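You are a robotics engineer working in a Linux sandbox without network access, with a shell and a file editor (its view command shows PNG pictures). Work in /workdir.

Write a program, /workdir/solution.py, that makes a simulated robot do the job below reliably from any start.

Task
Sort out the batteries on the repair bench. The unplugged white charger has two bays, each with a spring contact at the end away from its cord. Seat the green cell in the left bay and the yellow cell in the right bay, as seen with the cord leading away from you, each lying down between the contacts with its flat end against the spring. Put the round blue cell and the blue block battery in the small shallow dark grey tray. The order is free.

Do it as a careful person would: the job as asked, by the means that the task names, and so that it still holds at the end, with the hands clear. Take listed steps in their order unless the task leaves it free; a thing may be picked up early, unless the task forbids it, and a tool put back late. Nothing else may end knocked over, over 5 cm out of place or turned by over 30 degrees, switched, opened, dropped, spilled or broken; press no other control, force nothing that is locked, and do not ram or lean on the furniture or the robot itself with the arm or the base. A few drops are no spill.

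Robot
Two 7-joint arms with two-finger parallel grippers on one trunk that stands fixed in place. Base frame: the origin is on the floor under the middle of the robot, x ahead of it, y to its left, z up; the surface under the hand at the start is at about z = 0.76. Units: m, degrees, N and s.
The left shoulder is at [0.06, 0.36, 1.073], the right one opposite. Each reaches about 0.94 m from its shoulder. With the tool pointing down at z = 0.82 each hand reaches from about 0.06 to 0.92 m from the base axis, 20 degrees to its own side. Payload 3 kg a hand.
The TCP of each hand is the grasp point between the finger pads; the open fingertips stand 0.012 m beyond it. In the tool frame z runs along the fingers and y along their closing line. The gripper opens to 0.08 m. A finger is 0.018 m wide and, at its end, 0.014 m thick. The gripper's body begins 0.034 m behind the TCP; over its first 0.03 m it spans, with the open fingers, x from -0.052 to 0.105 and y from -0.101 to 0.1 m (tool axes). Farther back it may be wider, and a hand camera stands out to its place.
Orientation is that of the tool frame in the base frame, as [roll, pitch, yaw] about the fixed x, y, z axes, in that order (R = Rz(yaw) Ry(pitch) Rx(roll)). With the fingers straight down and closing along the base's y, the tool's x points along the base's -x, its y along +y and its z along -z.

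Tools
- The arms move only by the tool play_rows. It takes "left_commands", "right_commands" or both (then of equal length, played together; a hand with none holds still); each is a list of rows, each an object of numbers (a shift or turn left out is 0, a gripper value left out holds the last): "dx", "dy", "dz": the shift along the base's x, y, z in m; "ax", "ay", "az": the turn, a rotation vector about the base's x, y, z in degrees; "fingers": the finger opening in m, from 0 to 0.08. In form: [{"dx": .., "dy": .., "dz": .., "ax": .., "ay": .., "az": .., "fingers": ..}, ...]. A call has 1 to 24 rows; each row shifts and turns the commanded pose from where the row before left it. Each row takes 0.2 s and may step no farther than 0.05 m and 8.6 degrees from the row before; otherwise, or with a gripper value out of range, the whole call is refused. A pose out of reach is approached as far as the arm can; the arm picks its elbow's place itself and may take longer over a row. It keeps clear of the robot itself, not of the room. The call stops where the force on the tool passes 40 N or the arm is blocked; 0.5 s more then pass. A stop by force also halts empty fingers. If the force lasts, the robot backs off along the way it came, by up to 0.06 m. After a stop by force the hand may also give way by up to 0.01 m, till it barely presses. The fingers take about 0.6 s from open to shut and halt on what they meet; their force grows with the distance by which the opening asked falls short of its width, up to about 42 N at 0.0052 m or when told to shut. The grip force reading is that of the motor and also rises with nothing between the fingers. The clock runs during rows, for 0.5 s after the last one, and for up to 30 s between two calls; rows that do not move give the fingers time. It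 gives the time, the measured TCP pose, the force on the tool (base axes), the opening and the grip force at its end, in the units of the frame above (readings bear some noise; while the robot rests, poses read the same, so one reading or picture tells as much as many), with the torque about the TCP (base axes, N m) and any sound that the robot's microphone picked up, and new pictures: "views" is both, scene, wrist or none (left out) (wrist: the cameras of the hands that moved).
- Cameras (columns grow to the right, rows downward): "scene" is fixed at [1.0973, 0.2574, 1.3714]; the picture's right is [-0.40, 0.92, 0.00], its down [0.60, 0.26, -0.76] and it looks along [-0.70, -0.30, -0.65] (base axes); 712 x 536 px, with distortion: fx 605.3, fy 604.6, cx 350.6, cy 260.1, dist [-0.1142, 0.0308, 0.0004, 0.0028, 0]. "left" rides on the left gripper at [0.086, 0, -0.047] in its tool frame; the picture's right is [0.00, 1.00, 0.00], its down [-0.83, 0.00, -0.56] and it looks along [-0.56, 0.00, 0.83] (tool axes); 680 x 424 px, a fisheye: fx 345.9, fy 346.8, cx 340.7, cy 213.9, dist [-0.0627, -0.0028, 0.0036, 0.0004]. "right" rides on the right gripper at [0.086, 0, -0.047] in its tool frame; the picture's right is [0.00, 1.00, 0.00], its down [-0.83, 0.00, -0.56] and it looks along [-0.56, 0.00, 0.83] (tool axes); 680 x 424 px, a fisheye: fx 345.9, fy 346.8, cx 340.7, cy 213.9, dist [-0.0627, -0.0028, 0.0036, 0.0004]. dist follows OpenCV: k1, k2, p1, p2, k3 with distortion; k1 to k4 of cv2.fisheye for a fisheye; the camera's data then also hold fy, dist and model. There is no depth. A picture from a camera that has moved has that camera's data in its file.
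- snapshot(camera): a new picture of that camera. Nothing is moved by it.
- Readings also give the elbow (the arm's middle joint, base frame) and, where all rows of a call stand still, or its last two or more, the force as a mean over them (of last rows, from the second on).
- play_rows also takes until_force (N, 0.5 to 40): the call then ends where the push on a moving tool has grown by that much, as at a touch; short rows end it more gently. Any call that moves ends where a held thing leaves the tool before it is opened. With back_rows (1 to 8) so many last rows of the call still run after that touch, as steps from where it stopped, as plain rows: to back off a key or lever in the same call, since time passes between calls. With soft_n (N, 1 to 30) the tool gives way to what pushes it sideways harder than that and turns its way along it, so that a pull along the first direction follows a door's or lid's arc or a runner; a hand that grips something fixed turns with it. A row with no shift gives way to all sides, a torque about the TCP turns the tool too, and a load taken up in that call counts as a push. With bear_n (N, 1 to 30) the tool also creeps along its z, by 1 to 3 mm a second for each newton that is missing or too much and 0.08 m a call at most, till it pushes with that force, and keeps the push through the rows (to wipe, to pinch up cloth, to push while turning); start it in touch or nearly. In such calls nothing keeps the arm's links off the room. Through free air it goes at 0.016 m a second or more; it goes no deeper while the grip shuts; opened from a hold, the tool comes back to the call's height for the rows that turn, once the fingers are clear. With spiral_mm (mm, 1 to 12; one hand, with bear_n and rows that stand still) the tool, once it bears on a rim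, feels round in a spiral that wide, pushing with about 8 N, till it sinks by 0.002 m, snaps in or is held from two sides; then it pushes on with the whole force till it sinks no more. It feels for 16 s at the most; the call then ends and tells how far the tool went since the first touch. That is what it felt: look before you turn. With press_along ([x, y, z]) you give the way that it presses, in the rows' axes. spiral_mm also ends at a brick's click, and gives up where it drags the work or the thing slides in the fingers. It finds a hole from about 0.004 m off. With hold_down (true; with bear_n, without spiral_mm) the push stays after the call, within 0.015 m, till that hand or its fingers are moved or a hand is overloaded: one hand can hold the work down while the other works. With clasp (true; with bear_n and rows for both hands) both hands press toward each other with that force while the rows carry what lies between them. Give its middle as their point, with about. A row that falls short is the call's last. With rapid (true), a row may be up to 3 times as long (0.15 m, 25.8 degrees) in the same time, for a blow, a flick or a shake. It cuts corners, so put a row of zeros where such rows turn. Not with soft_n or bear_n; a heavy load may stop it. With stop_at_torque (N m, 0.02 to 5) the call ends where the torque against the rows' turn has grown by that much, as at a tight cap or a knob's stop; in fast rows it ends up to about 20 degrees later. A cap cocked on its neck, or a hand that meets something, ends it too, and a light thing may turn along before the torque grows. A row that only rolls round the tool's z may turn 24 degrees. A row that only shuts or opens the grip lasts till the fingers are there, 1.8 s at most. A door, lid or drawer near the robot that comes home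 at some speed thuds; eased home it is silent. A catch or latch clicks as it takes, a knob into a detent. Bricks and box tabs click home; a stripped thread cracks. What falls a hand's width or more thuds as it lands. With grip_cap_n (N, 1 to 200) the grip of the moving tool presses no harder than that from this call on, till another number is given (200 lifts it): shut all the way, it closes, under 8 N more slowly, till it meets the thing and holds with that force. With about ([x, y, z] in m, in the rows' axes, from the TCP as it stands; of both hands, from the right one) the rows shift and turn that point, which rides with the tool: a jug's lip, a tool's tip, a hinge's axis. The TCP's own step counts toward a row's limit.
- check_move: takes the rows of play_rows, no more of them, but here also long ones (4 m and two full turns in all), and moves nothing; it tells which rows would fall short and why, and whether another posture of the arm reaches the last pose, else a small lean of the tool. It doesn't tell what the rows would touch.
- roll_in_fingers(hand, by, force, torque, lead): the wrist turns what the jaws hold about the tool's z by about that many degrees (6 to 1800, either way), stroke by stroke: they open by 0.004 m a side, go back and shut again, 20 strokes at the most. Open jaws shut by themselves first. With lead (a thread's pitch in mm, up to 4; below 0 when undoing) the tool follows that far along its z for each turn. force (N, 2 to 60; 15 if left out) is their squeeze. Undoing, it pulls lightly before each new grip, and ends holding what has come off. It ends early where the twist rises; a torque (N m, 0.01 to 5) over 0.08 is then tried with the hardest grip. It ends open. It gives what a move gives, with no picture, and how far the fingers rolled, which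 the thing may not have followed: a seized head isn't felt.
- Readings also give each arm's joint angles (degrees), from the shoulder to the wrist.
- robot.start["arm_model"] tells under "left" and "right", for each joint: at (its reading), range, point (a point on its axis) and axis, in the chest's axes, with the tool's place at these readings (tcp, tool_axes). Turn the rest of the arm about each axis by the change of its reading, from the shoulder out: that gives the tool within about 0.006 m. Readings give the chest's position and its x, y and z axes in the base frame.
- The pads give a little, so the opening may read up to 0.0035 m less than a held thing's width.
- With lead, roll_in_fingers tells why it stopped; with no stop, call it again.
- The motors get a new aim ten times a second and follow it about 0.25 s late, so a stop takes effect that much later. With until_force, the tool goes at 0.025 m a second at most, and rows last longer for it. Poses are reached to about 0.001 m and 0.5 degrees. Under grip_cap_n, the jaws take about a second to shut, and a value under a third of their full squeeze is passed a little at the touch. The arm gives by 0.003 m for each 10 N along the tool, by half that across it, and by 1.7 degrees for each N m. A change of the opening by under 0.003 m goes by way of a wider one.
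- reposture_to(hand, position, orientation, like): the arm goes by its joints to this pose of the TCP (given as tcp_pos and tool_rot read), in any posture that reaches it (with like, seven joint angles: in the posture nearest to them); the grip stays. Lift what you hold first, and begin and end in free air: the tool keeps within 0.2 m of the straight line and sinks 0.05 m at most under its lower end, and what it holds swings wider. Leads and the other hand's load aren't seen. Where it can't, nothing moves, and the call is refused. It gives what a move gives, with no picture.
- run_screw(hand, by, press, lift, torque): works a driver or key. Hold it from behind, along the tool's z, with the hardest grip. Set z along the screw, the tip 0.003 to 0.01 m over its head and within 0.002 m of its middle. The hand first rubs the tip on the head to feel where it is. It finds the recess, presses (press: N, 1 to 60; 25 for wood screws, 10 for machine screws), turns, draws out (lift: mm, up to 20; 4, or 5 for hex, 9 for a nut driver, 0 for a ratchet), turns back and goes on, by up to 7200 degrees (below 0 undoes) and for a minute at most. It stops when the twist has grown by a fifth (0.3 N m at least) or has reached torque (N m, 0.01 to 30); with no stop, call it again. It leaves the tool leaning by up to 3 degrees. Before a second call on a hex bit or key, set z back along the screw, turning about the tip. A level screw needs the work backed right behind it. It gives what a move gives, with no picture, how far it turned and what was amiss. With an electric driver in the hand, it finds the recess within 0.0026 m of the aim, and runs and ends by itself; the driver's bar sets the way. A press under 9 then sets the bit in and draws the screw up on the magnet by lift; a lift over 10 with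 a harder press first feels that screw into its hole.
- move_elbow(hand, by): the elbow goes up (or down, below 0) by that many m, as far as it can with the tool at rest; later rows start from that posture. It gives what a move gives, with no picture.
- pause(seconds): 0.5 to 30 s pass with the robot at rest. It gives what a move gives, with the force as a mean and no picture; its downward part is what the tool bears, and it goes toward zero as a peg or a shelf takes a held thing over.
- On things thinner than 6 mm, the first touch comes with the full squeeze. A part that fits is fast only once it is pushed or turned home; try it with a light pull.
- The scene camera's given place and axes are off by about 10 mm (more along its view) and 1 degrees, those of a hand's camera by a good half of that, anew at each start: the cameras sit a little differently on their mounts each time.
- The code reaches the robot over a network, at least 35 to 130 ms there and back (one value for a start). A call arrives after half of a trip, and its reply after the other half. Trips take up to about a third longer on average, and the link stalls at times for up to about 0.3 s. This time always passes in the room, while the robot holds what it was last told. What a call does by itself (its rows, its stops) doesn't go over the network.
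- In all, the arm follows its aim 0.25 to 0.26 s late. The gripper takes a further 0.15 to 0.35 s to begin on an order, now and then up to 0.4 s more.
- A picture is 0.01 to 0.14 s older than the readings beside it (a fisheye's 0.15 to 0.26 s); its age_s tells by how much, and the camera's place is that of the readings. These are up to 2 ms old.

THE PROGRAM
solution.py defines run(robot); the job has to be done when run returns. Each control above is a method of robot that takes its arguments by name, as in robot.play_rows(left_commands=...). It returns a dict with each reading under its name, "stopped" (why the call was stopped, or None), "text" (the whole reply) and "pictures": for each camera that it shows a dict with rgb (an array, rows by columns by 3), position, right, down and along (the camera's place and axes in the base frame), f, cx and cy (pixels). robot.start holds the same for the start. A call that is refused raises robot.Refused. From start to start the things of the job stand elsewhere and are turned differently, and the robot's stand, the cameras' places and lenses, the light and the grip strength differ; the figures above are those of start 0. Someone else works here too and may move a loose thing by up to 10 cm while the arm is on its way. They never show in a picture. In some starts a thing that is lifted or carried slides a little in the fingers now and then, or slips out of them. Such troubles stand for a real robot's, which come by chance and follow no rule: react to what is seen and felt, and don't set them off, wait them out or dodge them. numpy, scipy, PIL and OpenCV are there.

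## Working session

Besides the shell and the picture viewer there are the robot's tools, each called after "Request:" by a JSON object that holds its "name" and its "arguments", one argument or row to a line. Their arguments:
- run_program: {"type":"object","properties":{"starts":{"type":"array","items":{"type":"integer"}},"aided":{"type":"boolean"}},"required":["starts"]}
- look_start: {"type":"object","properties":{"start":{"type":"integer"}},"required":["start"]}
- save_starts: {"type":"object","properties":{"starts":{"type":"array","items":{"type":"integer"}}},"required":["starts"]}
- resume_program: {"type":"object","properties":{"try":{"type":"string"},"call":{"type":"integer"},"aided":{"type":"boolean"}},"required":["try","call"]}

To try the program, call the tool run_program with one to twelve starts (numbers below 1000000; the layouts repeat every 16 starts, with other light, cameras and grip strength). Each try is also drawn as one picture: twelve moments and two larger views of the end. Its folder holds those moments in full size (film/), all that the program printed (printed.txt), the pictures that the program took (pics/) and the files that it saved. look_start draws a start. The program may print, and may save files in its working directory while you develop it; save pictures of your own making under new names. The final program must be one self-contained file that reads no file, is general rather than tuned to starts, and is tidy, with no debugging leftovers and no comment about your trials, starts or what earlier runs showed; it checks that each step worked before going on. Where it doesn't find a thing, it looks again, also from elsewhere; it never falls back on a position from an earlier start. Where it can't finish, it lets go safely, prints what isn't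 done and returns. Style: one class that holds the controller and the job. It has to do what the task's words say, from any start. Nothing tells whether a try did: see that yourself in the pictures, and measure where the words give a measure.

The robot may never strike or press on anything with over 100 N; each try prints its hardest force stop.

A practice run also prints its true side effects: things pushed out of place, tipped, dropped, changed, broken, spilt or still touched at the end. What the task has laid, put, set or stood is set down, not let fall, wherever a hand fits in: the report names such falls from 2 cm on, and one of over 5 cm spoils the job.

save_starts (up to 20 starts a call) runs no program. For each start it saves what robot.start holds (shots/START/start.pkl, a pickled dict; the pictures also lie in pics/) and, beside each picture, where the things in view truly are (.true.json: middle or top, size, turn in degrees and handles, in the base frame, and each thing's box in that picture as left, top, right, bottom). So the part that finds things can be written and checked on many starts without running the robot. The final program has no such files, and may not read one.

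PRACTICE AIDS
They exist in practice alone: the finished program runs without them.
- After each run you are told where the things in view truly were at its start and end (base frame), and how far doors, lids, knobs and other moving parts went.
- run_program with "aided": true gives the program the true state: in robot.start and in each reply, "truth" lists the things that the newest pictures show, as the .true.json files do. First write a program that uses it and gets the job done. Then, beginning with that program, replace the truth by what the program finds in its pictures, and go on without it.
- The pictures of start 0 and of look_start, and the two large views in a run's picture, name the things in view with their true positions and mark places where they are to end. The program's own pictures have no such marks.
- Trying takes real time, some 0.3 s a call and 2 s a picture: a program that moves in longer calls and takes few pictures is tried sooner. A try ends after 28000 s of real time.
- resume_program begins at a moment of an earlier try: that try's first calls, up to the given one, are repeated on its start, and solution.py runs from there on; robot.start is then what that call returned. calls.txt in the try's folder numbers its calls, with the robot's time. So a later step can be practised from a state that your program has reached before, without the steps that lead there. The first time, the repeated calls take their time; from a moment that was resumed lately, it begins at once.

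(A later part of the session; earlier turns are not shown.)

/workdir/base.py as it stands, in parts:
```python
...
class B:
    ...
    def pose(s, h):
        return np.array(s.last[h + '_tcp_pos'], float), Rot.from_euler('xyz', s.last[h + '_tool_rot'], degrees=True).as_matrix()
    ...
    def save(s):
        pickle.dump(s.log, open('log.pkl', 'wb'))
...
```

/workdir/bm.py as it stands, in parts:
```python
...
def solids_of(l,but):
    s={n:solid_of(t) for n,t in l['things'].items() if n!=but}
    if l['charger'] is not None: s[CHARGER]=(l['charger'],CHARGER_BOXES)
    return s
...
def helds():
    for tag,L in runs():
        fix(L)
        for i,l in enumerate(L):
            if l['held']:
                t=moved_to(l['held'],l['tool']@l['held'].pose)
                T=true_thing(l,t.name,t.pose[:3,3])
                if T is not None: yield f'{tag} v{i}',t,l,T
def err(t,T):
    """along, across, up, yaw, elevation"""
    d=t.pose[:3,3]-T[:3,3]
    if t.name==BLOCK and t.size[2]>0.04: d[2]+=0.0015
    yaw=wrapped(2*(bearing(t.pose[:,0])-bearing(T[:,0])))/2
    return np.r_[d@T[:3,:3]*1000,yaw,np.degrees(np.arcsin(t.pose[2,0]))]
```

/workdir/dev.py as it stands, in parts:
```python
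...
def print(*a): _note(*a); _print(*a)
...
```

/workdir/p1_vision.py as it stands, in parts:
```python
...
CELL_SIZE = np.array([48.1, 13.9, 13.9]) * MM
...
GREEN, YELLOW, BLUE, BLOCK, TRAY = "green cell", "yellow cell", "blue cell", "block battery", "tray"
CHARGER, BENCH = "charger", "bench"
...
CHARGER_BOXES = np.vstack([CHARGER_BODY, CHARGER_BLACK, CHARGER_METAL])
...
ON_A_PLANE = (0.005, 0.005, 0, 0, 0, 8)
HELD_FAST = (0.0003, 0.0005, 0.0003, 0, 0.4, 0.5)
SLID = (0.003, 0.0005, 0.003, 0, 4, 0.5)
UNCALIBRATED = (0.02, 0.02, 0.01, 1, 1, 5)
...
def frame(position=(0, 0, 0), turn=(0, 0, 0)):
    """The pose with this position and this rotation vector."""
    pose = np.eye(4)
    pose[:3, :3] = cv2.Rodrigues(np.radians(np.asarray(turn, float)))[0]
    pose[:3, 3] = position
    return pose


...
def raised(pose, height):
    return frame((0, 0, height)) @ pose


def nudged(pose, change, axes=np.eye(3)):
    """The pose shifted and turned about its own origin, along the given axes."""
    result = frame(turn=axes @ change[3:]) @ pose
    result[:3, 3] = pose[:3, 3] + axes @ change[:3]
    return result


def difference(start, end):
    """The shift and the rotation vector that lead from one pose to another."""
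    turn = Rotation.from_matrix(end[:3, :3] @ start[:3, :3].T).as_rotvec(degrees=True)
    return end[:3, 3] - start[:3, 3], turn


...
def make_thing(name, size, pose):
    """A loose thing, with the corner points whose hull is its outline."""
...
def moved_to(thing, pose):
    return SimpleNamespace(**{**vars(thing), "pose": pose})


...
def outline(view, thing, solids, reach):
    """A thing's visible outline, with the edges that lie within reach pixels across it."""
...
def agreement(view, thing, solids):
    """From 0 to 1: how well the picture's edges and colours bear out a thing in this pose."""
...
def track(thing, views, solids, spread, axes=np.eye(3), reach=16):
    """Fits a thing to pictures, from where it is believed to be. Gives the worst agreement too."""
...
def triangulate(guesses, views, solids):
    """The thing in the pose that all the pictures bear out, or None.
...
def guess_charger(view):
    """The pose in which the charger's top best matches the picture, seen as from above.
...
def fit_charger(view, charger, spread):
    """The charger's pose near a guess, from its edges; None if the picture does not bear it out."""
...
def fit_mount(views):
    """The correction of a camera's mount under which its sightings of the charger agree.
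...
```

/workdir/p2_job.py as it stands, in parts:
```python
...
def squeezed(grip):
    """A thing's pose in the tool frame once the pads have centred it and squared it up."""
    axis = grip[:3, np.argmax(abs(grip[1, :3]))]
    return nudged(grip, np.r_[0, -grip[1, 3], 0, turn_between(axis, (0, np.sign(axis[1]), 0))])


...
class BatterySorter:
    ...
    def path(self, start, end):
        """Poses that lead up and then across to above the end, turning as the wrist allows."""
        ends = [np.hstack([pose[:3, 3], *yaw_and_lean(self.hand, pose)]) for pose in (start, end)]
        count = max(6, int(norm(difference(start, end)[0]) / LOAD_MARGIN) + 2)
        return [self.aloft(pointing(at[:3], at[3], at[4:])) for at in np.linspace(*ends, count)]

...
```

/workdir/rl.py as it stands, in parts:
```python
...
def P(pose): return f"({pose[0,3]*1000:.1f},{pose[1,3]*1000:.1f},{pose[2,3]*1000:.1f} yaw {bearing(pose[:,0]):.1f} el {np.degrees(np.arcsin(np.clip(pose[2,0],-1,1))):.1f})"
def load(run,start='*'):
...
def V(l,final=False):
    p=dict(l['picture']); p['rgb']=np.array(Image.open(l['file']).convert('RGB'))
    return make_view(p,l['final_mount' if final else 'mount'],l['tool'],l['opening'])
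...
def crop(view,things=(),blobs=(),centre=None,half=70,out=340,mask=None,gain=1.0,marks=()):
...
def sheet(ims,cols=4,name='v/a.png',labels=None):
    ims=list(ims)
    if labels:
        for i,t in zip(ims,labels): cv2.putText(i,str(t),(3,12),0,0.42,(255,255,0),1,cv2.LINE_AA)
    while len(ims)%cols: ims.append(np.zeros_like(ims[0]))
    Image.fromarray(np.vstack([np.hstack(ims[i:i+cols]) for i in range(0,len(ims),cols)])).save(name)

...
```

Request:
{"name": "run_program", "arguments": {
  "starts": [112,113,114,115,116,117,118,119]
}}

```text
start 112: the program ran to its end; ended at 494 s after 310 calls; force stops 0; side effects: none; picture: runs/019_start112/film.png
truly, at the start (base frame, m): rechargeable cell middle [0.717, 0.187, 0.767], turned -129.0 degrees; left charger bay top [0.758, -0.025, 0.786], turned -90.0 degrees; rechargeable cell middle [0.71, -0.18, 0.767], turned -90.0 degrees; right charger bay top [0.758, -0.075, 0.786], turned -90.0 degrees; rechargeable cell middle [0.632, -0.185, 0.767], turned 111.0 degrees; cell tray top [0.477, 0.128, 0.764], turned -35.0 degrees; block battery middle [0.654, 0.119, 0.784], turned -179.0 degrees; right spring contact middle [0.733, -0.075, 0.793], slid to -0.0 (shut 0.0, open 0.005); left spring contact middle [0.733, -0.025, 0.793], slid to -0.0 (shut 0.0, open 0.005); battery charger middle [0.78, -0.05, 0.779], turned -90.0 degrees; cell tray middle [0.477, 0.128, 0.766], turned -35.0 degrees; lead drawer middle [0.58, -0.385, 0.623], slid to 0.0 (shut 0.0, open 0.32)
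truly, at the end (base frame, m): rechargeable cell middle [0.759, -0.025, 0.793], turned -91.0 degrees; left charger bay top [0.759, -0.025, 0.786], turned -91.0 degrees; rechargeable cell middle [0.759, -0.074, 0.793], turned -91.0 degrees; right charger bay top [0.758, -0.075, 0.786], turned -91.0 degrees; rechargeable cell middle [0.486, 0.119, 0.771], turned 144.0 degrees; cell tray top [0.475, 0.13, 0.764], turned -35.0 degrees; block battery middle [0.452, 0.143, 0.773], turned -34.0 degrees
truly, parts that move: right spring contact slides from 0 (shut) to 5 (open) mm: -0 at the start, -0 to 2.6 on the way, 2 at the end; left spring contact slides from 0 (shut) to 5 (open) mm: -0 at the start, -0 to 2.6 on the way, 1.9 at the end; lead drawer slides from 0 (shut) to 320 (open) mm: 0 at the start, 0 to 0 on the way, 0 at the end; tool drawer slides from 0 (shut) to 320 (open) mm: 0 at the start, 0 to 0 on the way, 0 at the end; cleaning cupboard door turns from 0 (shut) to 100 (open) degrees: 0 at the start, 0 to 0 on the way, 0 at the end; heat knob turns from 0 (shut) to 270 (open) degrees: 0 at the start, 0 to 0 on the way, 0 at the end; soldering station switch turns from -12 (shut) to 12 (open) degrees: -12 at the start, -12 to -12 on the way, -12 at the end; disc player play key slides from 0 (shut) to 2 (open) mm: -0 at the start, -0 to -0 on the way, -0 at the end
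The block battery: it slipped out of the fingers.
The block battery: it slipped out of the fingers.
All four batteries are in place.

start 113: the program ran to its end; ended at 428 s after 272 calls; force stops 0; side effects: none; picture: runs/019_start113/film.png
truly, at the start (base frame, m): rechargeable cell middle [0.697, 0.184, 0.767], turned -150.0 degrees; left charger bay top [0.758, -0.025, 0.786], turned -90.0 degrees; rechargeable cell middle [0.71, -0.18, 0.767], turned -90.0 degrees; right charger bay top [0.758, -0.075, 0.786], turned -90.0 degrees; rechargeable cell middle [0.635, -0.161, 0.767], turned 4.0 degrees; cell tray top [0.541, -0.232, 0.764], turned 45.0 degrees; block battery middle [0.473, 0.103, 0.784], turned 120.0 degrees; cell tray middle [0.541, -0.232, 0.766], turned 45.0 degrees; left spring contact middle [0.733, -0.025, 0.793], slid to -0.0 (shut 0.0, open 0.005); right spring contact middle [0.733, -0.075, 0.793], slid to -0.0 (shut 0.0, open 0.005); battery charger middle [0.78, -0.05, 0.779], turned -90.0 degrees; pedal circuit board middle [0.915, 0.2, 0.77], turned -86.0 degrees; open pedal shell middle [0.89, 0.345, 0.778], turned -114.0 degrees; lead drawer middle [0.58, -0.385, 0.623], slid to 0.0 (shut 0.0, open 0.32)
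truly, at the end (base frame, m): rechargeable cell middle [0.759, -0.027, 0.793], turned -90.0 degrees; left charger bay top [0.759, -0.025, 0.786], turned -90.0 degrees; rechargeable cell middle [0.76, -0.074, 0.793], turned 91.0 degrees; right charger bay top [0.759, -0.075, 0.786], turned -90.0 degrees; rechargeable cell middle [0.548, -0.221, 0.771], turned 46.0 degrees; cell tray top [0.541, -0.232, 0.764], turned 45.0 degrees; block battery middle [0.53, -0.244, 0.788], turned 135.0 degrees; cell tray middle [0.541, -0.232, 0.766], turned 45.0 degrees
truly, parts that move: left spring contact slides from 0 (shut) to 5 (open) mm: -0 at the start, -0 to 2.5 on the way, 1.9 at the end; right spring contact slides from 0 (shut) to 5 (open) mm: -0 at the start, -0 to 2.6 on the way, 2 at the end; lead drawer slides from 0 (shut) to 320 (open) mm: 0 at the start, 0 to 0 on the way, 0 at the end; tool drawer slides from 0 (shut) to 320 (open) mm: 0 at the start, 0 to 0 on the way, 0 at the end; heat knob turns from 0 (shut) to 270 (open) degrees: 0 at the start, 0 to 0 on the way, 0 at the end; soldering station switch turns from -12 (shut) to 12 (open) degrees: -12 at the start, -12 to -12 on the way, -12 at the end; disc player play key slides from 0 (shut) to 2 (open) mm: -0 at the start, -0 to -0 on the way, -0 at the end
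The yellow cell: it is no longer where it was.
All four batteries are in place.

start 114: the program ran to its end; ended at 461 s after 267 calls; force stops 0; side effects: none; picture: runs/019_start114/film.png
truly, at the start (base frame, m): rechargeable cell middle [0.706, 0.219, 0.767], turned 161.0 degrees; left charger bay top [0.758, 0.025, 0.786], turned -90.0 degrees; rechargeable cell middle [0.691, -0.127, 0.767], turned -32.0 degrees; right charger bay top [0.758, -0.025, 0.786], turned -90.0 degrees; rechargeable cell middle [0.61, -0.13, 0.767], turned -90.0 degrees; cell tray top [0.598, 0.162, 0.764], turned 104.0 degrees; block battery middle [0.458, 0.339, 0.784], turned -114.0 degrees; cell tray middle [0.598, 0.162, 0.766], turned 104.0 degrees; right spring contact middle [0.733, -0.025, 0.793], slid to -0.0 (shut 0.0, open 0.005); left spring contact middle [0.733, 0.025, 0.793], slid to -0.0 (shut 0.0, open 0.005); tool drawer middle [0.58, 0.335, 0.623], slid to 0.0 (shut 0.0, open 0.32); battery charger middle [0.78, 0.0, 0.779], turned -90.0 degrees; pliers middle [0.774, 0.575, 0.768], turned -62.0 degrees
truly, at the end (base frame, m): rechargeable cell middle [0.759, 0.023, 0.793], turned -90.0 degrees; left charger bay top [0.759, 0.025, 0.786], turned -90.0 degrees; rechargeable cell middle [0.759, -0.024, 0.793], turned -90.0 degrees; right charger bay top [0.759, -0.025, 0.786], turned -90.0 degrees; rechargeable cell middle [0.604, 0.146, 0.771], turned -76.0 degrees; cell tray top [0.599, 0.159, 0.764], turned 103.0 degrees; block battery middle [0.594, 0.176, 0.788], turned -167.0 degrees
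truly, parts that move: right spring contact slides from 0 (shut) to 5 (open) mm: -0 at the start, -0 to 2.7 on the way, 2 at the end; left spring contact slides from 0 (shut) to 5 (open) mm: -0 at the start, -0 to 2.4 on the way, 1.9 at the end; tool drawer slides from 0 (shut) to 320 (open) mm: 0 at the start, 0 to 0 on the way, 0 at the end; lead drawer slides from 0 (shut) to 320 (open) mm: 0 at the start, 0 to 0 on the way, 0 at the end; soldering station switch turns from -12 (shut) to 12 (open) degrees: -12 at the start, -12 to -12 on the way, -12 at the end; heat knob turns from 0 (shut) to 270 (open) degrees: 0 at the start, 0 to 0 on the way, 0 at the end; disc player play key slides from 0 (shut) to 2 (open) mm: -0 at the start, -0 to -0 on the way, -0 at the end
All four batteries are in place.

start 115: the program ran to its end; ended at 597 s after 385 calls; force stops 0; side effects: none; picture: runs/019_start115/film.png
truly, at the start (base frame, m): rechargeable cell middle [0.666, 0.228, 0.767], turned 134.0 degrees; left charger bay top [0.708, 0.075, 0.786], turned -90.0 degrees; rechargeable cell middle [0.644, -0.06, 0.767], turned 47.0 degrees; right charger bay top [0.708, 0.025, 0.786], turned -90.0 degrees; rechargeable cell middle [0.572, -0.067, 0.767], turned -92.0 degrees; cell tray top [0.457, -0.024, 0.764], turned -110.0 degrees; block battery middle [0.415, 0.165, 0.784], turned -131.0 degrees; left spring contact middle [0.683, 0.075, 0.793], slid to -0.0 (shut 0.0, open 0.005); cell tray middle [0.457, -0.024, 0.766], turned -110.0 degrees; right spring contact middle [0.683, 0.025, 0.793], slid to -0.0 (shut 0.0, open 0.005); battery charger middle [0.73, 0.05, 0.779], turned -90.0 degrees; tool drawer middle [0.53, 0.385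, 0.623], slid to 0.0 (shut 0.0, open 0.32); lead drawer middle [0.53, -0.285, 0.623], slid to 0.0 (shut 0.0, open 0.32); pedal circuit board middle [0.865, 0.3, 0.77], turned -86.0 degrees
truly, at the end (base frame, m): rechargeable cell middle [0.709, 0.076, 0.793], turned 102.0 degrees; left charger bay top [0.709, 0.075, 0.786], turned -90.0 degrees; rechargeable cell middle [0.709, 0.025, 0.793], turned -90.0 degrees; right charger bay top [0.709, 0.025, 0.786], turned -90.0 degrees; rechargeable cell middle [0.448, -0.097, 0.771], turned -100.0 degrees; cell tray top [0.454, -0.068, 0.764], turned -103.0 degrees; block battery middle [0.459, -0.055, 0.773], turned 77.0 degrees
truly, parts that move: left spring contact slides from 0 (shut) to 5 (open) mm: -0 at the start, -0 to 2.2 on the way, 1.9 at the end; right spring contact slides from 0 (shut) to 5 (open) mm: -0 at the start, -0 to 2.3 on the way, 2 at the end; tool drawer slides from 0 (shut) to 320 (open) mm: 0 at the start, 0 to 0 on the way, 0 at the end; lead drawer slides from 0 (shut) to 320 (open) mm: 0 at the start, 0 to 0 on the way, 0 at the end; soldering station switch turns from -12 (shut) to 12 (open) degrees: -12 at the start, -12 to -12 on the way, -12 at the end
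The block battery: it slipped out of the fingers.
The block battery: it slipped out of the fingers.
The block battery: the fingers did not get hold of it.
The block battery: the fingers did not get hold of it.
The block battery: the fingers did not get hold of it.
All four batteries are in place.

start 116: the program ran to its end; ended at 420 s after 261 calls; force stops 0; side effects: none; picture: runs/019_start116/film.png
truly, at the start (base frame, m): rechargeable cell middle [0.644, 0.196, 0.767], turned 17.0 degrees; left charger bay top [0.708, -0.025, 0.786], turned -90.0 degrees; rechargeable cell middle [0.66, -0.18, 0.767], turned -90.0 degrees; right charger bay top [0.708, -0.075, 0.786], turned -90.0 degrees; rechargeable cell middle [0.594, -0.162, 0.767], turned 94.0 degrees; cell tray top [0.419, -0.01, 0.764], turned 85.0 degrees; block battery middle [0.675, 0.284, 0.784], turned -173.0 degrees; right spring contact middle [0.683, -0.075, 0.793], slid to -0.0 (shut 0.0, open 0.005); left spring contact middle [0.683, -0.025, 0.793], slid to -0.0 (shut 0.0, open 0.005); battery charger middle [0.73, -0.05, 0.779], turned -90.0 degrees; cell tray middle [0.419, -0.01, 0.766], turned 85.0 degrees; lesson disc middle [0.845, -0.395, 0.761], turned -50.0 degrees; music disc middle [0.9, -0.265, 0.761], turned -90.0 degrees
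truly, at the end (base frame, m): rechargeable cell middle [0.709, -0.028, 0.793], turned -89.0 degrees; left charger bay top [0.709, -0.026, 0.786], turned -89.0 degrees; rechargeable cell middle [0.71, -0.074, 0.793], turned -89.0 degrees; right charger bay top [0.709, -0.076, 0.786], turned -89.0 degrees; rechargeable cell middle [0.419, -0.024, 0.771], turned 85.0 degrees; cell tray top [0.419, -0.01, 0.764], turned 85.0 degrees; block battery middle [0.421, 0.005, 0.788], turned 175.0 degrees
truly, parts that move: right spring contact slides from 0 (shut) to 5 (open) mm: -0 at the start, -0 to 2.6 on the way, 2 at the end; left spring contact slides from 0 (shut) to 5 (open) mm: -0 at the start, -0 to 2.8 on the way, 1.9 at the end; tool drawer slides from 0 (shut) to 320 (open) mm: 0 at the start, 0 to 0 on the way, 0 at the end; lead drawer slides from 0 (shut) to 320 (open) mm: 0 at the start, 0 to 0 on the way, 0 at the end; soldering station switch turns from -12 (shut) to 12 (open) degrees: -12 at the start, -12 to -12 on the way, -12 at the end; heat knob turns from 0 (shut) to 270 (open) degrees: 0 at the start, 0 to 0 on the way, 0 at the end
All four batteries are in place.

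start 117: the program ran to its end; ended at 478 s after 293 calls; force stops 0; side effects: none; picture: runs/019_start117/film.png
truly, at the start (base frame, m): rechargeable cell middle [0.743, 0.175, 0.767], turned 107.0 degrees; left charger bay top [0.808, 0.075, 0.786], turned -90.0 degrees; rechargeable cell middle [0.76, -0.08, 0.767], turned -90.0 degrees; right charger bay top [0.808, 0.025, 0.786], turned -90.0 degrees; rechargeable cell middle [0.692, -0.063, 0.767], turned -174.0 degrees; cell tray top [0.574, 0.216, 0.764], turned -172.0 degrees; block battery middle [0.731, 0.281, 0.784], turned 40.0 degrees; right spring contact middle [0.783, 0.025, 0.793], slid to -0.0 (shut 0.0, open 0.005); left spring contact middle [0.783, 0.075, 0.793], slid to -0.0 (shut 0.0, open 0.005); cell tray middle [0.574, 0.216, 0.766], turned -172.0 degrees; battery charger middle [0.83, 0.05, 0.779], turned -90.0 degrees; lesson disc middle [0.945, -0.295, 0.761], turned -50.0 degrees; lead drawer middle [0.63, -0.285, 0.623], slid to 0.0 (shut 0.0, open 0.32); music disc middle [1.0, -0.165, 0.761], turned -90.0 degrees
truly, at the end (base frame, m): rechargeable cell middle [0.803, 0.08, 0.793], turned -90.0 degrees; left charger bay top [0.803, 0.08, 0.786], turned -90.0 degrees; rechargeable cell middle [0.804, 0.031, 0.793], turned -90.0 degrees; right charger bay top [0.803, 0.03, 0.786], turned -90.0 degrees; rechargeable cell middle [0.56, 0.214, 0.771], turned -171.0 degrees; cell tray top [0.574, 0.216, 0.764], turned -172.0 degrees; block battery middle [0.589, 0.22, 0.788], turned 99.0 degrees
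truly, parts that move: right spring contact slides from 0 (shut) to 5 (open) mm: -0 at the start, -0 to 2.2 on the way, 2 at the end; left spring contact slides from 0 (shut) to 5 (open) mm: -0 at the start, -0 to 2.2 on the way, 1.9 at the end; lead drawer slides from 0 (shut) to 320 (open) mm: 0 at the start, 0 to 0 on the way, 0 at the end; heat knob turns from 0 (shut) to 270 (open) degrees: 0 at the start, 0 to 0 on the way, 0 at the end; soldering station switch turns from -12 (shut) to 12 (open) degrees: -12 at the start, -12 to -12 on the way, -12 at the end; tool drawer slides from 0 (shut) to 320 (open) mm: 0 at the start, 0 to 0 on the way, 0 at the end; disc player lid turns from 0 (shut) to 95 (open) degrees: -0 at the start, -0 to -0 on the way, -0 at the end; disc player play key slides from 0 (shut) to 2 (open) mm: -0 at the start, -0 to -0 on the way, -0 at the end
All four batteries are in place.

start 118: the program ran to its end; ended at 1016 s after 587 calls; force stops 0; side effects: none; picture: runs/019_start118/film.png
truly, at the start (base frame, m): rechargeable cell middle [0.648, 0.163, 0.767], turned -54.0 degrees; left charger bay top [0.708, -0.025, 0.786], turned -90.0 degrees; rechargeable cell middle [0.645, -0.177, 0.767], turned -156.0 degrees; right charger bay top [0.708, -0.075, 0.786], turned -90.0 degrees; rechargeable cell middle [0.562, -0.163, 0.767], turned -38.0 degrees; cell tray top [0.555, 0.028, 0.764], turned -86.0 degrees; block battery middle [0.771, 0.171, 0.784], turned -159.0 degrees; cell tray middle [0.555, 0.028, 0.766], turned -86.0 degrees; right spring contact middle [0.683, -0.075, 0.793], slid to -0.0 (shut 0.0, open 0.005); left spring contact middle [0.683, -0.025, 0.793], slid to -0.0 (shut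 0.0, open 0.005); battery charger middle [0.73, -0.05, 0.779], turned -90.0 degrees; tool drawer middle [0.53, 0.285, 0.623], slid to 0.0 (shut 0.0, open 0.32); open pedal shell middle [0.84, 0.345, 0.778], turned -114.0 degrees; pedal circuit board middle [0.865, 0.2, 0.77], turned -86.0 degrees
truly, at the end (base frame, m): rechargeable cell middle [0.709, -0.028, 0.793], turned -89.0 degrees; left charger bay top [0.709, -0.025, 0.786], turned -89.0 degrees; rechargeable cell middle [0.71, -0.076, 0.793], turned -89.0 degrees; right charger bay top [0.71, -0.075, 0.786], turned -89.0 degrees; rechargeable cell middle [0.564, 0.019, 0.771], turned -86.0 degrees; cell tray top [0.561, 0.028, 0.764], turned -86.0 degrees; block battery middle [0.558, 0.044, 0.773], turned -87.0 degrees
truly, parts that move: right spring contact slides from 0 (shut) to 5 (open) mm: -0 at the start, -0 to 2.2 on the way, 2 at the end; left spring contact slides from 0 (shut) to 5 (open) mm: -0 at the start, -0 to 2.6 on the way, 1.9 at the end; tool drawer slides from 0 (shut) to 320 (open) mm: 0 at the start, 0 to 0 on the way, 0 at the end; lead drawer slides from 0 (shut) to 320 (open) mm: 0 at the start, 0 to 0 on the way, 0 at the end; heat knob turns from 0 (shut) to 270 (open) degrees: 0 at the start, 0 to 0 on the way, 0 at the end; soldering station switch turns from -12 (shut) to 12 (open) degrees: -12 at the start, -12 to -12 on the way, -12 at the end; disc player lid turns from 0 (shut) to 95 (open) degrees: -0 at the start, -0 to -0 on the way, -0 at the end; disc player play key slides from 0 (shut) to 2 (open) mm: -0 at the start, -0 to -0 on the way, -0 at the end
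The block battery: it slipped out of the fingers.
The block battery: the fingers did not get hold of it.
The block battery: the fingers did not get hold of it.
The block battery: the fingers did not get hold of it.
The block battery: the fingers did not get hold of it.
The block battery: the fingers did not get hold of it.
The block battery: the fingers did not get hold of it.
The block battery: the fingers did not get hold of it.
The block battery: the fingers did not get hold of it.
The block battery: the fingers did not get hold of it.
The block battery: the fingers did not get hold of it.
The block battery: the fingers did not get hold of it.
The block battery: the fingers did not get hold of it.
The block battery: the fingers did not get hold of it.
The block battery: the fingers did not get hold of it.
All four batteries are in place.

start 119: the program ran to its end; ended at 548 s after 361 calls; force stops 0; side effects: none; picture: runs/019_start119/film.png
truly, at the start (base frame, m): rechargeable cell middle [0.676, 0.163, 0.767], turned -96.0 degrees; left charger bay top [0.708, 0.025, 0.786], turned -90.0 degrees; rechargeable cell middle [0.679, -0.124, 0.767], turned -38.0 degrees; right charger bay top [0.708, -0.025, 0.786], turned -90.0 degrees; rechargeable cell middle [0.56, -0.13, 0.767], turned -90.0 degrees; cell tray top [0.572, 0.046, 0.764], turned -136.0 degrees; block battery middle [0.557, 0.318, 0.784], turned 174.0 degrees; right spring contact middle [0.683, -0.025, 0.793], slid to -0.0 (shut 0.0, open 0.005); cell tray middle [0.572, 0.046, 0.766], turned -136.0 degrees; left spring contact middle [0.683, 0.025, 0.793], slid to -0.0 (shut 0.0, open 0.005); battery charger middle [0.73, 0.0, 0.779], turned -90.0 degrees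; tool drawer middle [0.53, 0.335, 0.623], slid to 0.0 (shut 0.0, open 0.32)
truly, at the end (base frame, m): rechargeable cell middle [0.713, 0.027, 0.793], turned -92.0 degrees; left charger bay top [0.712, 0.028, 0.786], turned -92.0 degrees; rechargeable cell middle [0.711, -0.021, 0.793], turned -92.0 degrees; right charger bay top [0.711, -0.022, 0.786], turned -92.0 degrees; rechargeable cell middle [0.561, 0.038, 0.771], turned 43.0 degrees; cell tray top [0.572, 0.046, 0.764], turned -136.0 degrees; block battery middle [0.582, 0.055, 0.788], turned 133.0 degrees
truly, parts that move: right spring contact slides from 0 (shut) to 5 (open) mm: -0 at the start, -0 to 2.7 on the way, 2 at the end; left spring contact slides from 0 (shut) to 5 (open) mm: -0 at the start, -0 to 2.4 on the way, 1.9 at the end; tool drawer slides from 0 (shut) to 320 (open) mm: 0 at the start, 0 to 0 on the way, 0 at the end; lead drawer slides from 0 (shut) to 320 (open) mm: 0 at the start, 0 to 0 on the way, 0 at the end; soldering station switch turns from -12 (shut) to 12 (open) degrees: -12 at the start, -12 to -12 on the way, -12 at the end; disc player lid turns from 0 (shut) to 95 (open) degrees: -0 at the start, -0 to -0 on the way, -0 at the end
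The blue cell: it is no longer where it was.
The green cell: it did not go down into its bay.
All four batteries are in place.
```

```bash
cd /workdir; cat > ps.py <<'E'
"""ps.py RUN START i j [cols]: the program's pictures i..j"""
from rl import *
run,st,i,j=map(int,sys.argv[1:5]); d=f'runs/{run:03d}_start{st}/pics'
fs=sorted((f for f in glob.glob(d+'/*.png') if not os.path.basename(f).startswith('000_')),key=lambda f:int(os.path.basename(f).split('_')[0]))
ims=[]
for f in fs[i:j]:
    a=np.array(Image.open(f).convert('RGB'))[60:,130:550].astype(float); a=np.clip(a*110/np.median(a),0,255).astype(np.uint8)
    ims.append(cv2.resize(a,(226,196),interpolation=cv2.INTER_AREA))
sheet(ims,6,labels=[f'{k} '+os.path.basename(f)[:-4] for k,f in enumerate(fs)][i:j]); print(len(fs))
E
python ps.py 19 115 14 44; cp v/a.png v/b.png; python ps.py 19 118 22 40
```

```text
71
103
```

View /workdir/v/b.png

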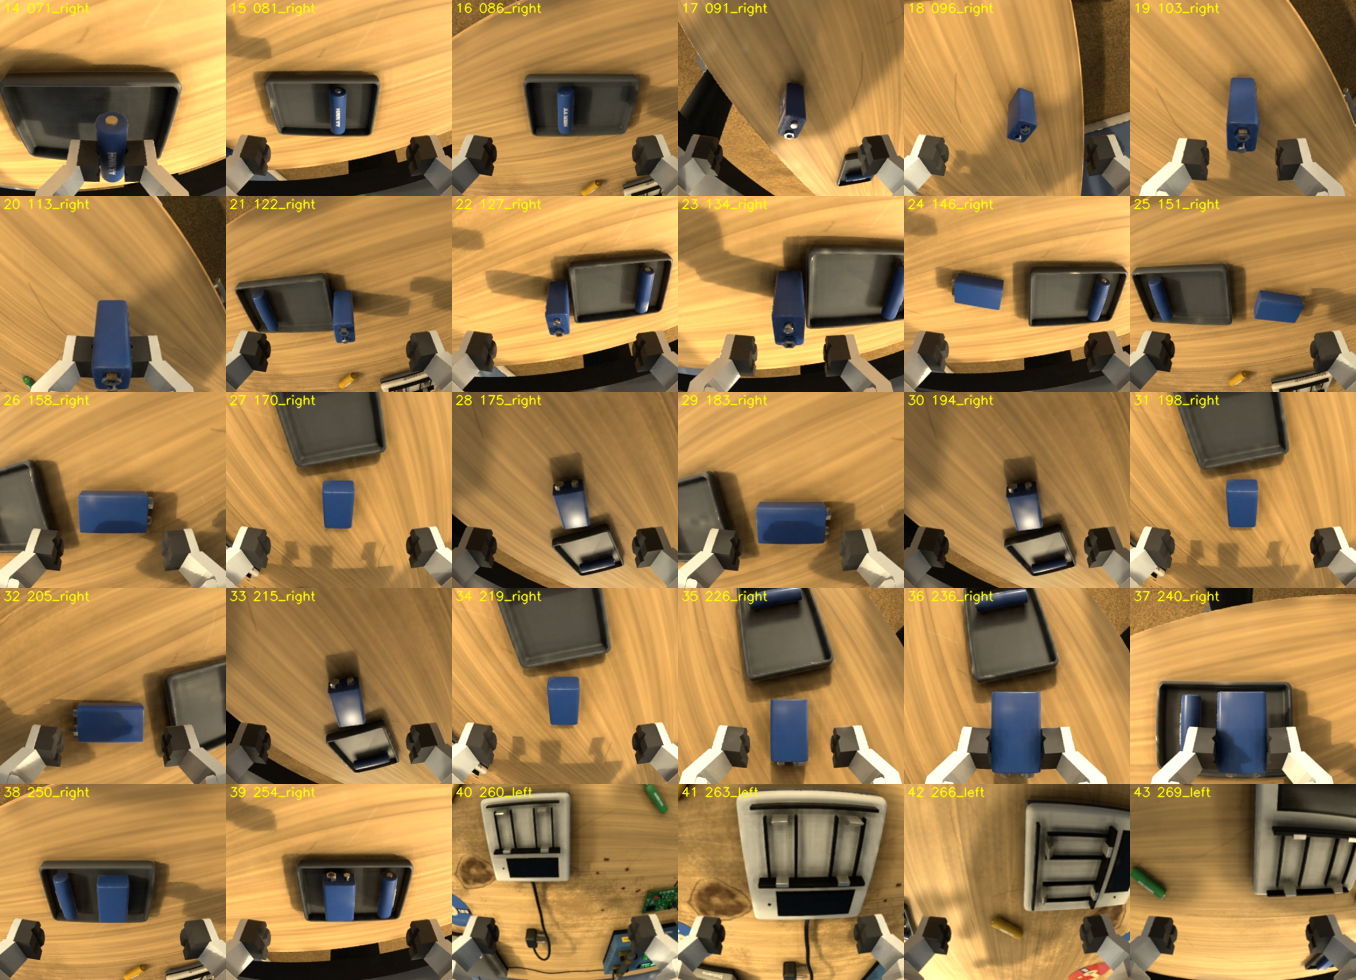

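View /workdir/v/a.png

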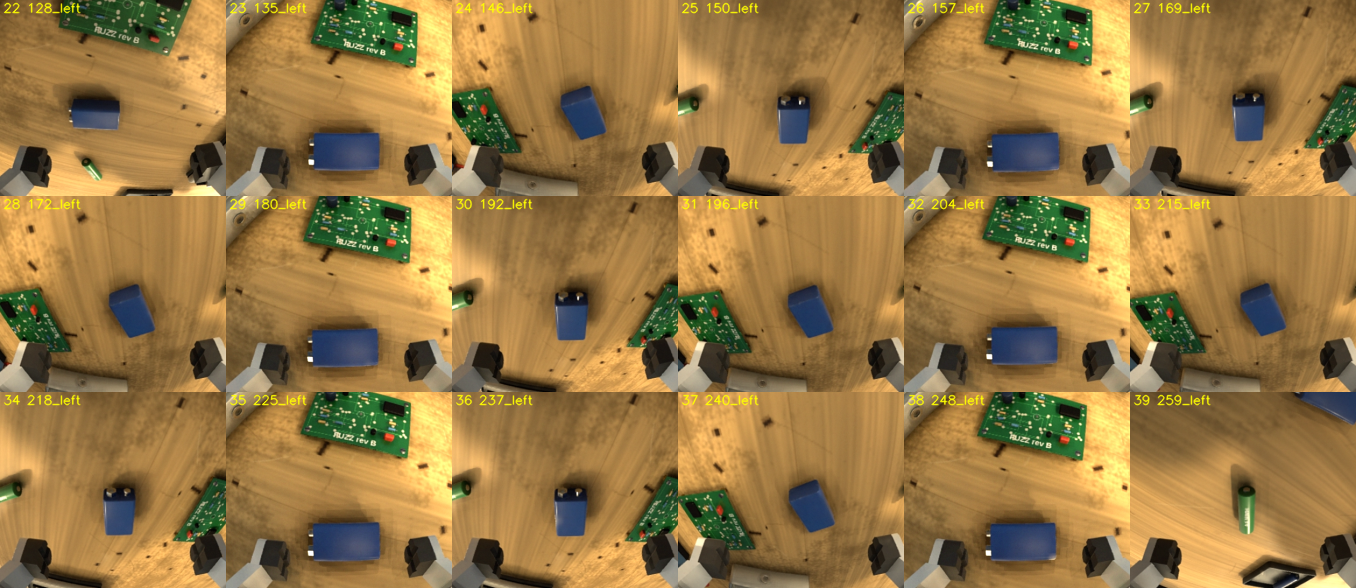

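```bash
cd /workdir && python ps.py 19 119 33 51
```

```text
66
```

View /workdir/v/a.png

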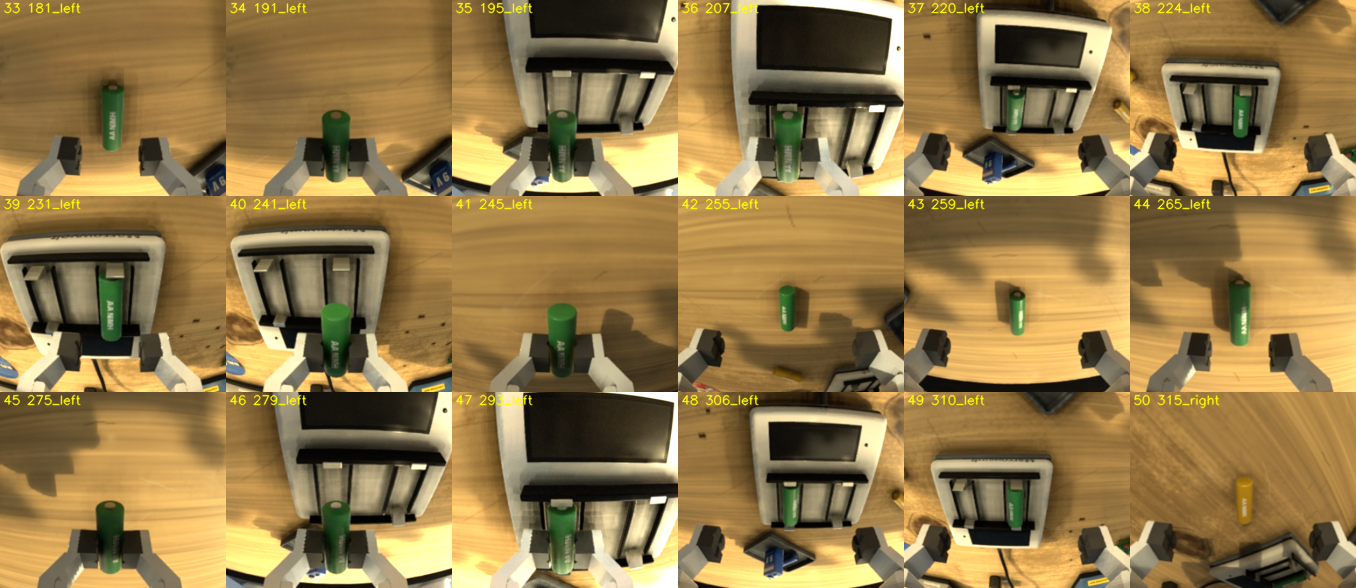

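```bash
cd /workdir && sed -n 195,215p runs/019_start119/calls.txt | tr '\n' ';'; echo; sed -n 279,295p runs/019_start119/calls.txt | tr '\n' ';'; echo; python - <<'E'
from rl import *
import json
ims=[]
for n in (181,191,195,207,265,275,279,293):
    f=f'runs/019_start119/pics/{n}_left'
    p=json.load(open(f+'.json')); pose=frame(p['position']); pose[:3,:3]=np.c_[p['right'],p['down'],p['along']]
    cam=frame((0.086,0,-0.047)); cam[:3,:3]=np.c_[[0,1,0],[-.829,0,-.559],[-.559,0,.829]]
    print(n,P(pose@inv(cam)))
    ims.append(cv2.resize(np.array(Image.open(f+'.png').convert('RGB'))[184:424,220:460],(340,340),interpolation=cv2.INTER_CUBIC))
sheet(ims,4)
E
```

```text
195 285.7 s play_rows;196 286.9 s play_rows;197 287.6 s play_rows;198 287.7 s snapshot;199 288.9 s play_rows;200 289.7 s play_rows;201 290.5 s play_rows;202 292.7 s play_rows;203 295.3 s play_rows;204 296.1 s play_rows;205 297.2 s play_rows;206 298.0 s play_rows;207 298.1 s snapshot;208 298.9 s check_move;209 302.6 s play_rows;210 303.4 s play_rows;211 303.5 s snapshot;212 304.1 s check_move;213 305.4 s play_rows;214 308.5 s play_rows;215 309.7 s play_rows;
279 402.2 s play_rows;280 402.2 s snapshot;281 404.4 s check_move;282 409.8 s play_rows;283 410.8 s play_rows;284 412.2 s play_rows;285 414.7 s play_rows;286 415.5 s play_rows;287 415.6 s snapshot;288 416.7 s play_rows;289 418.7 s play_rows;290 421.1 s play_rows;291 422.6 s play_rows;292 423.6 s play_rows;293 424.4 s play_rows;294 424.5 s snapshot;295 424.9 s check_move;
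181 (672.3,163.6,802.9 yaw -5.6 el 9.9)
191 (674.3,162.9,809.8 yaw -6.1 el 9.5)
195 (703.8,23.7,833.7 yaw 0.0 el -6.9)
207 (710.0,24.3,809.0 yaw 0.0 el 12.9)
265 (534.1,-122.7,804.2 yaw -0.6 el 9.6)
275 (535.2,-119.6,810.2 yaw -0.6 el 10.0)
279 (706.9,23.7,834.4 yaw -1.7 el -7.2)
293 (709.2,27.1,804.5 yaw -2.6 el 8.1)
```

View /workdir/v/a.png

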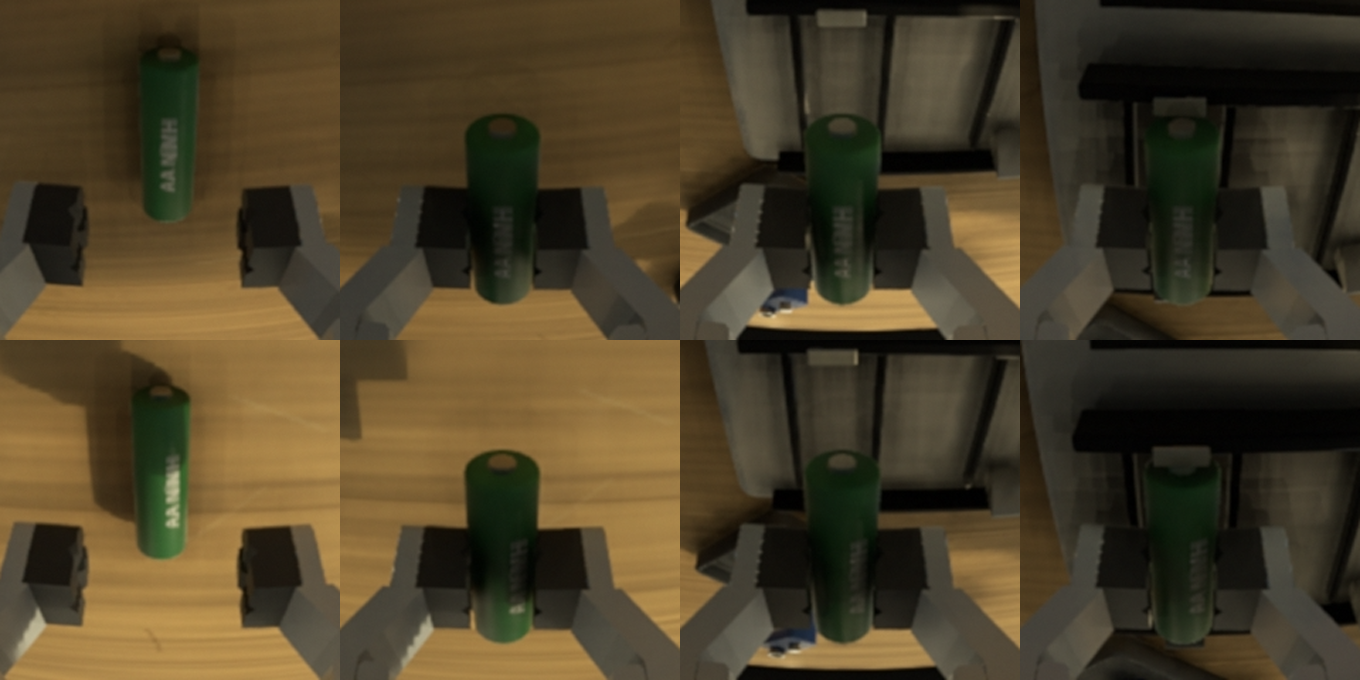

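Request:
{"name": "save_starts", "arguments": {
  "starts": [119]
}}

```text
shots/119: start.pkl, pics/000_scene.true.json, pics/000_right.true.json, pics/000_left.true.json
```

```bash
cd /workdir && ls runs/019_start119/pics | grep left.png | tr '\n' ' ' | cut -c1-300
```

```text
000_left.png 103_left.png 107_left.png 110_left.png 114_left.png 117_left.png 121_left.png 124_left.png 129_left.png 136_left.png 146_left.png 150_left.png 160_left.png 165_left.png 168_left.png 173_left.png 181_left.png 191_left.png 195_left.png 207_left.png 220_left.png 224_left.png 231_left.png 2
```

```bash
cd /workdir && cat > k10.py <<'E'
from rl import *
import json
S=pickle.load(open('shots/119/start.pkl','rb'))
def cam_of(p):
    pose=frame(p['position']); pose[:3,:3]=Rotation.from_matrix(np.c_[p['right'],p['down'],p['along']]).as_matrix(); return pose
t0=frame(S['left_tcp_pos']); t0[:3,:3]=Rotation.from_euler('xyz',S['left_tool_rot'],degrees=True).as_matrix()
cam=inv(t0)@cam_of(S['pictures']['left'])
def rec(n,mount,op):
    f=f'runs/019_start119/pics/{n}_left'; p=json.load(open(f+'.json'))
    return dict(picture=p,file=f+'.png',mount=mount,tool=cam_of(p)@inv(cam),opening=op)
vs=[]
for n in (103,107,110,114,117,121):
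    v=V(rec(n,None,.08)); v.charger=fit_charger(v,guess_charger(v),UNCALIBRATED)
    print(n,v.charger is not None)
    if v.charger is not None: vs.append(v)
mount,ch,e=fit_mount(vs[:5]); print(np.round(e,2),P(ch))
cell=make_thing(GREEN,CELL_SIZE,frame((.676,.163,.76695),(0,0,-6)))
cell=triangulate([cell],[V(rec(n,mount,.08)) for n in (168,173)],{}); print(P(cell.pose))
s,cell=track(cell,[V(rec(181,mount,.034))],{},ON_A_PLANE); print(s,P(cell.pose))
l=rec(191,mount,.0125); held=moved_to(cell,squeezed(inv(raised(l['tool'],-.035))@cell.pose)); ims=[];lab=[]
for n in (191,195,207):
    l=rec(n,mount,.0125); v=V(l); t=moved_to(held,l['tool']@held.pose); so={CHARGER:(ch,CHARGER_BOXES)}
    R=[track(t,[v],so,sp,l['tool'][:3,:3],r) for sp,r in ((HELD_FAST,8),((.001,.0005,.001,0,1.2,.5),16),(SLID,40))]
    print(n,P(held.pose),*['\n    %.2f '%s+P(inv(l['tool'])@x.pose) for s,x in R])
    if n<200:
      for s,x in R: ims.append(crop(v,[x],centre=(340,330),half=85,gain=2.2,out=226)); lab.append('%d %.2f'%(n,s))
    held=moved_to(t,inv(l['tool'])@(R[2] if R[2][0]>R[0][0]+.08 else R[0])[1].pose)
sheet(ims,6,labels=lab)
E
python k10.py | tail -22
```

```text
103 True
107 True
110 True
114 True
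117 True
121 True
[0.12 0.13 0.18 0.2  0.18] (707.4,-0.6,786.0 yaw 0.4 el 0.0)
(675.1,162.6,767.0 yaw -5.4 el 0.0)
0.9695160274593969 (675.1,162.2,767.0 yaw -5.8 el 0.0)
191 (-0.5,0.0,7.7 yaw -0.0 el 9.7) 
    1.00 (-0.5,-0.4,8.1 yaw -0.5 el 9.7) 
    1.00 (-0.7,-0.4,8.2 yaw -0.5 el 9.9) 
    1.00 (-0.9,-0.4,8.4 yaw -0.5 el 10.2)
195 (-0.5,-0.4,8.1 yaw -0.5 el 9.7) 
    1.00 (-0.7,-0.6,8.3 yaw -0.7 el 9.7) 
    1.00 (-1.0,-0.5,8.5 yaw -0.8 el 10.1) 
    1.00 (2.2,-0.3,5.9 yaw -0.3 el 6.3)
207 (-0.7,-0.6,8.3 yaw -0.7 el 9.7) 
    0.95 (-0.8,-0.5,8.0 yaw -0.6 el 10.2) 
    0.95 (-0.9,-0.5,8.1 yaw -0.6 el 10.5) 
    0.99 (-4.2,-0.4,10.8 yaw 0.0 el 14.8)
```

View /workdir/v/a.png

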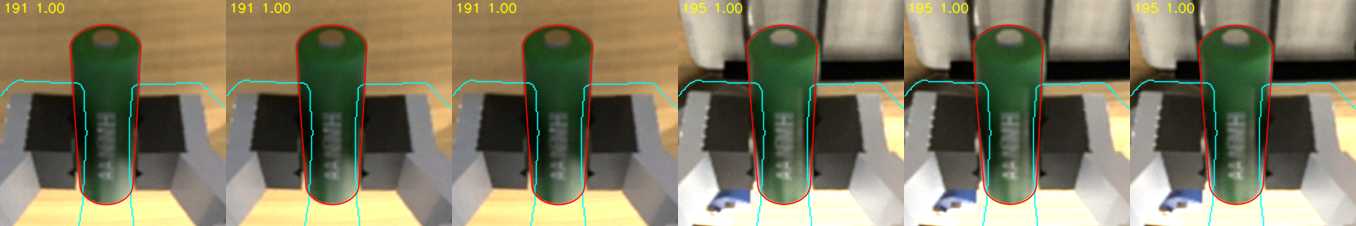

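```bash
cd /workdir && cat > k11.py <<'E'
from bm import *
import multiprocessing as mp
cv2.setNumThreads(1)
D=[d for d in pickle.load(open('v/helds.pkl','rb')) if d[1].name!=BLOCK and 'insert' not in d[2]['where'] and abs(err(d[1],d[3])[:3]).max()<1.8]
FITS=[(HELD_FAST,8),((.0003,.0003,.0003,0,.4,.3),5),((.001,.0005,.001,0,1.2,.5),16),((.0015,.0005,.0015,0,2,.5),30),(SLID,40)]
def job(k):
    tag,t,l,T=D[k]; v=V(l); s=solids_of(l,t.name); rng=np.random.default_rng(k); R=l['tool'][:3,:3]; out=[]
    for kind in range(4):
        c=rng.normal(size=6)*(.0005,.0004,.0005,0,.4,.4)
        if kind>=2: c+=np.r_[R.T@(0,0,rng.uniform(.002,.0045))+(rng.normal()*.002,0,0),0,rng.normal()*4,0]*(1,0,1,0,1,0)
        g=moved_to(t,nudged(t.pose,c,R))
        F=[(agreement(v,g,s) if len(outline(v,g,s,1).points)>17 else 0,g)]+[track(g,[v],s,sp,R,r) for sp,r in FITS]
        row=[]
        for sc,x in F:
            sh,tu=difference(g.pose,x.pose); e=(x.pose[:3,3]-T[:3,3])@t.pose[:3,:3]*1000
            row.append([sc,norm(sh)*1000,norm(tu),*e,difference(t.pose,x.pose)[1]@t.pose[:3,1]])
        out.append(row)
    return out
R=np.array(mp.Pool(2).map(job,range(len(D)))); np.save('v/k11.npy',R); print(R.shape)
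E
timeout 570 python k11.py | tail -3; cat > k12.py <<'E'
import numpy as np
R=np.load('v/k11.npy')
def ev(name,idx,merit):
    s=name.ljust(26)
    for kinds in ((0,1),(2,3)):
        r=R[:,kinds].reshape(-1,*R.shape[2:])[:,idx]; ch=r[np.arange(len(r)),merit(r).argmax(1)]
        button=ch[:,5]-ch[:,6]*.447
        bad=(abs(ch[:,3])>3.2)|(abs(button)>3.8)|(abs(ch[:,4])>2.2)
        s+=f" | rms {np.round(np.sqrt((ch[:,3:]**2).mean(0)),2)} btn {np.sqrt((button**2).mean()):.2f} bad {100*bad.mean():.1f}% low {100*(ch[:,0]<.54).mean():.1f}%"
    print(s)
ev('now',[1,5],lambda r:r[...,0]-[0,.08])
for idx in ([0,1,5],[0,1,3,5],[0,2,4],[0,3,5],[0,2,3,4,5],[0,4],[0,3,4]):
    for w in (.02,.04):
        ev(f'{idx} {w}',idx,lambda r:r[...,0]-w*np.hypot(r[...,1],r[...,2]/2))
E
python k12.py
```

```text
(297, 4, 6, 7)
now                        | rms [1.12 0.72 0.66 0.66] btn 0.75 bad 0.7% low 0.2% | rms [1.87 0.79 1.64 2.97] btn 2.28 bad 16.2% low 2.2%
[0, 1, 5] 0.02             | rms [1.11 0.72 0.57 0.75] btn 0.67 bad 0.8% low 0.3% | rms [1.75 0.79 1.5  2.93] btn 2.16 bad 15.0% low 2.2%
[0, 1, 5] 0.04             | rms [1.09 0.72 0.54 0.7 ] btn 0.63 bad 0.3% low 0.3% | rms [1.71 0.8  1.75 3.12] btn 2.38 bad 16.3% low 2.5%
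[0, 1, 3, 5] 0.02          | rms [1.1  0.72 0.59 0.74] btn 0.70 bad 0.3% low 0.3% | rms [1.59 0.79 1.32 2.8 ] btn 1.92 bad 11.1% low 1.7%
[0, 1, 3, 5] 0.04          | rms [1.07 0.71 0.54 0.64] btn 0.63 bad 0.2% low 0.3% | rms [1.63 0.8  1.6  3.02] btn 2.17 bad 13.5% low 1.7%
[0, 2, 4] 0.02             | rms [1.11 0.71 0.59 0.71] btn 0.70 bad 0.7% low 0.3% | rms [1.76 0.85 1.66 3.22] btn 2.20 bad 16.8% low 4.5%
[0, 2, 4] 0.04             | rms [1.08 0.7  0.54 0.65] btn 0.64 bad 0.3% low 0.3% | rms [1.76 0.81 1.83 3.36] btn 2.34 bad 18.2% low 4.7%
[0, 3, 5] 0.02             | rms [1.25 0.73 0.7  0.99] btn 0.92 bad 1.2% low 0.3% | rms [1.5  0.78 1.22 2.73] btn 1.81 bad 8.9% low 1.7%
[0, 3, 5] 0.04             | rms [1.22 0.72 0.69 0.89] btn 0.87 bad 0.7% low 0.3% | rms [1.49 0.78 1.36 2.87] btn 1.94 bad 9.6% low 1.7%
[0, 2, 3, 4, 5] 0.02       | rms [1.12 0.71 0.59 0.76] btn 0.72 bad 0.3% low 0.3% | rms [1.59 0.79 1.33 2.84] btn 1.96 bad 11.3% low 1.5%
[0, 2, 3, 4, 5] 0.04       | rms [1.07 0.7  0.53 0.64] btn 0.64 bad 0.2% low 0.3% | rms [1.6  0.79 1.53 3.06] btn 2.12 bad 12.8% low 1.5%
[0, 4] 0.02                | rms [1.31 0.73 0.8  1.15] btn 1.09 bad 1.9% low 0.3% | rms [1.65 0.84 1.46 3.11] btn 2.01 bad 13.3% low 4.5%
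[0, 4] 0.04                | rms [1.27 0.72 0.76 1.06] btn 1.03 bad 1.2% low 0.3% | rms [1.62 0.84 1.57 3.16] btn 2.11 bad 14.0% low 4.5%
[0, 3, 4] 0.02             | rms [1.25 0.73 0.71 0.94] btn 0.93 bad 0.7% low 0.3% | rms [1.62 0.84 1.44 3.2 ] btn 2.01 bad 12.6% low 4.5%
[0, 3, 4] 0.04             | rms [1.22 0.72 0.68 0.86] btn 0.87 bad 0.5% low 0.3% | rms [1.58 0.8  1.55 3.28] btn 2.09 bad 13.0% low 4.5%
```

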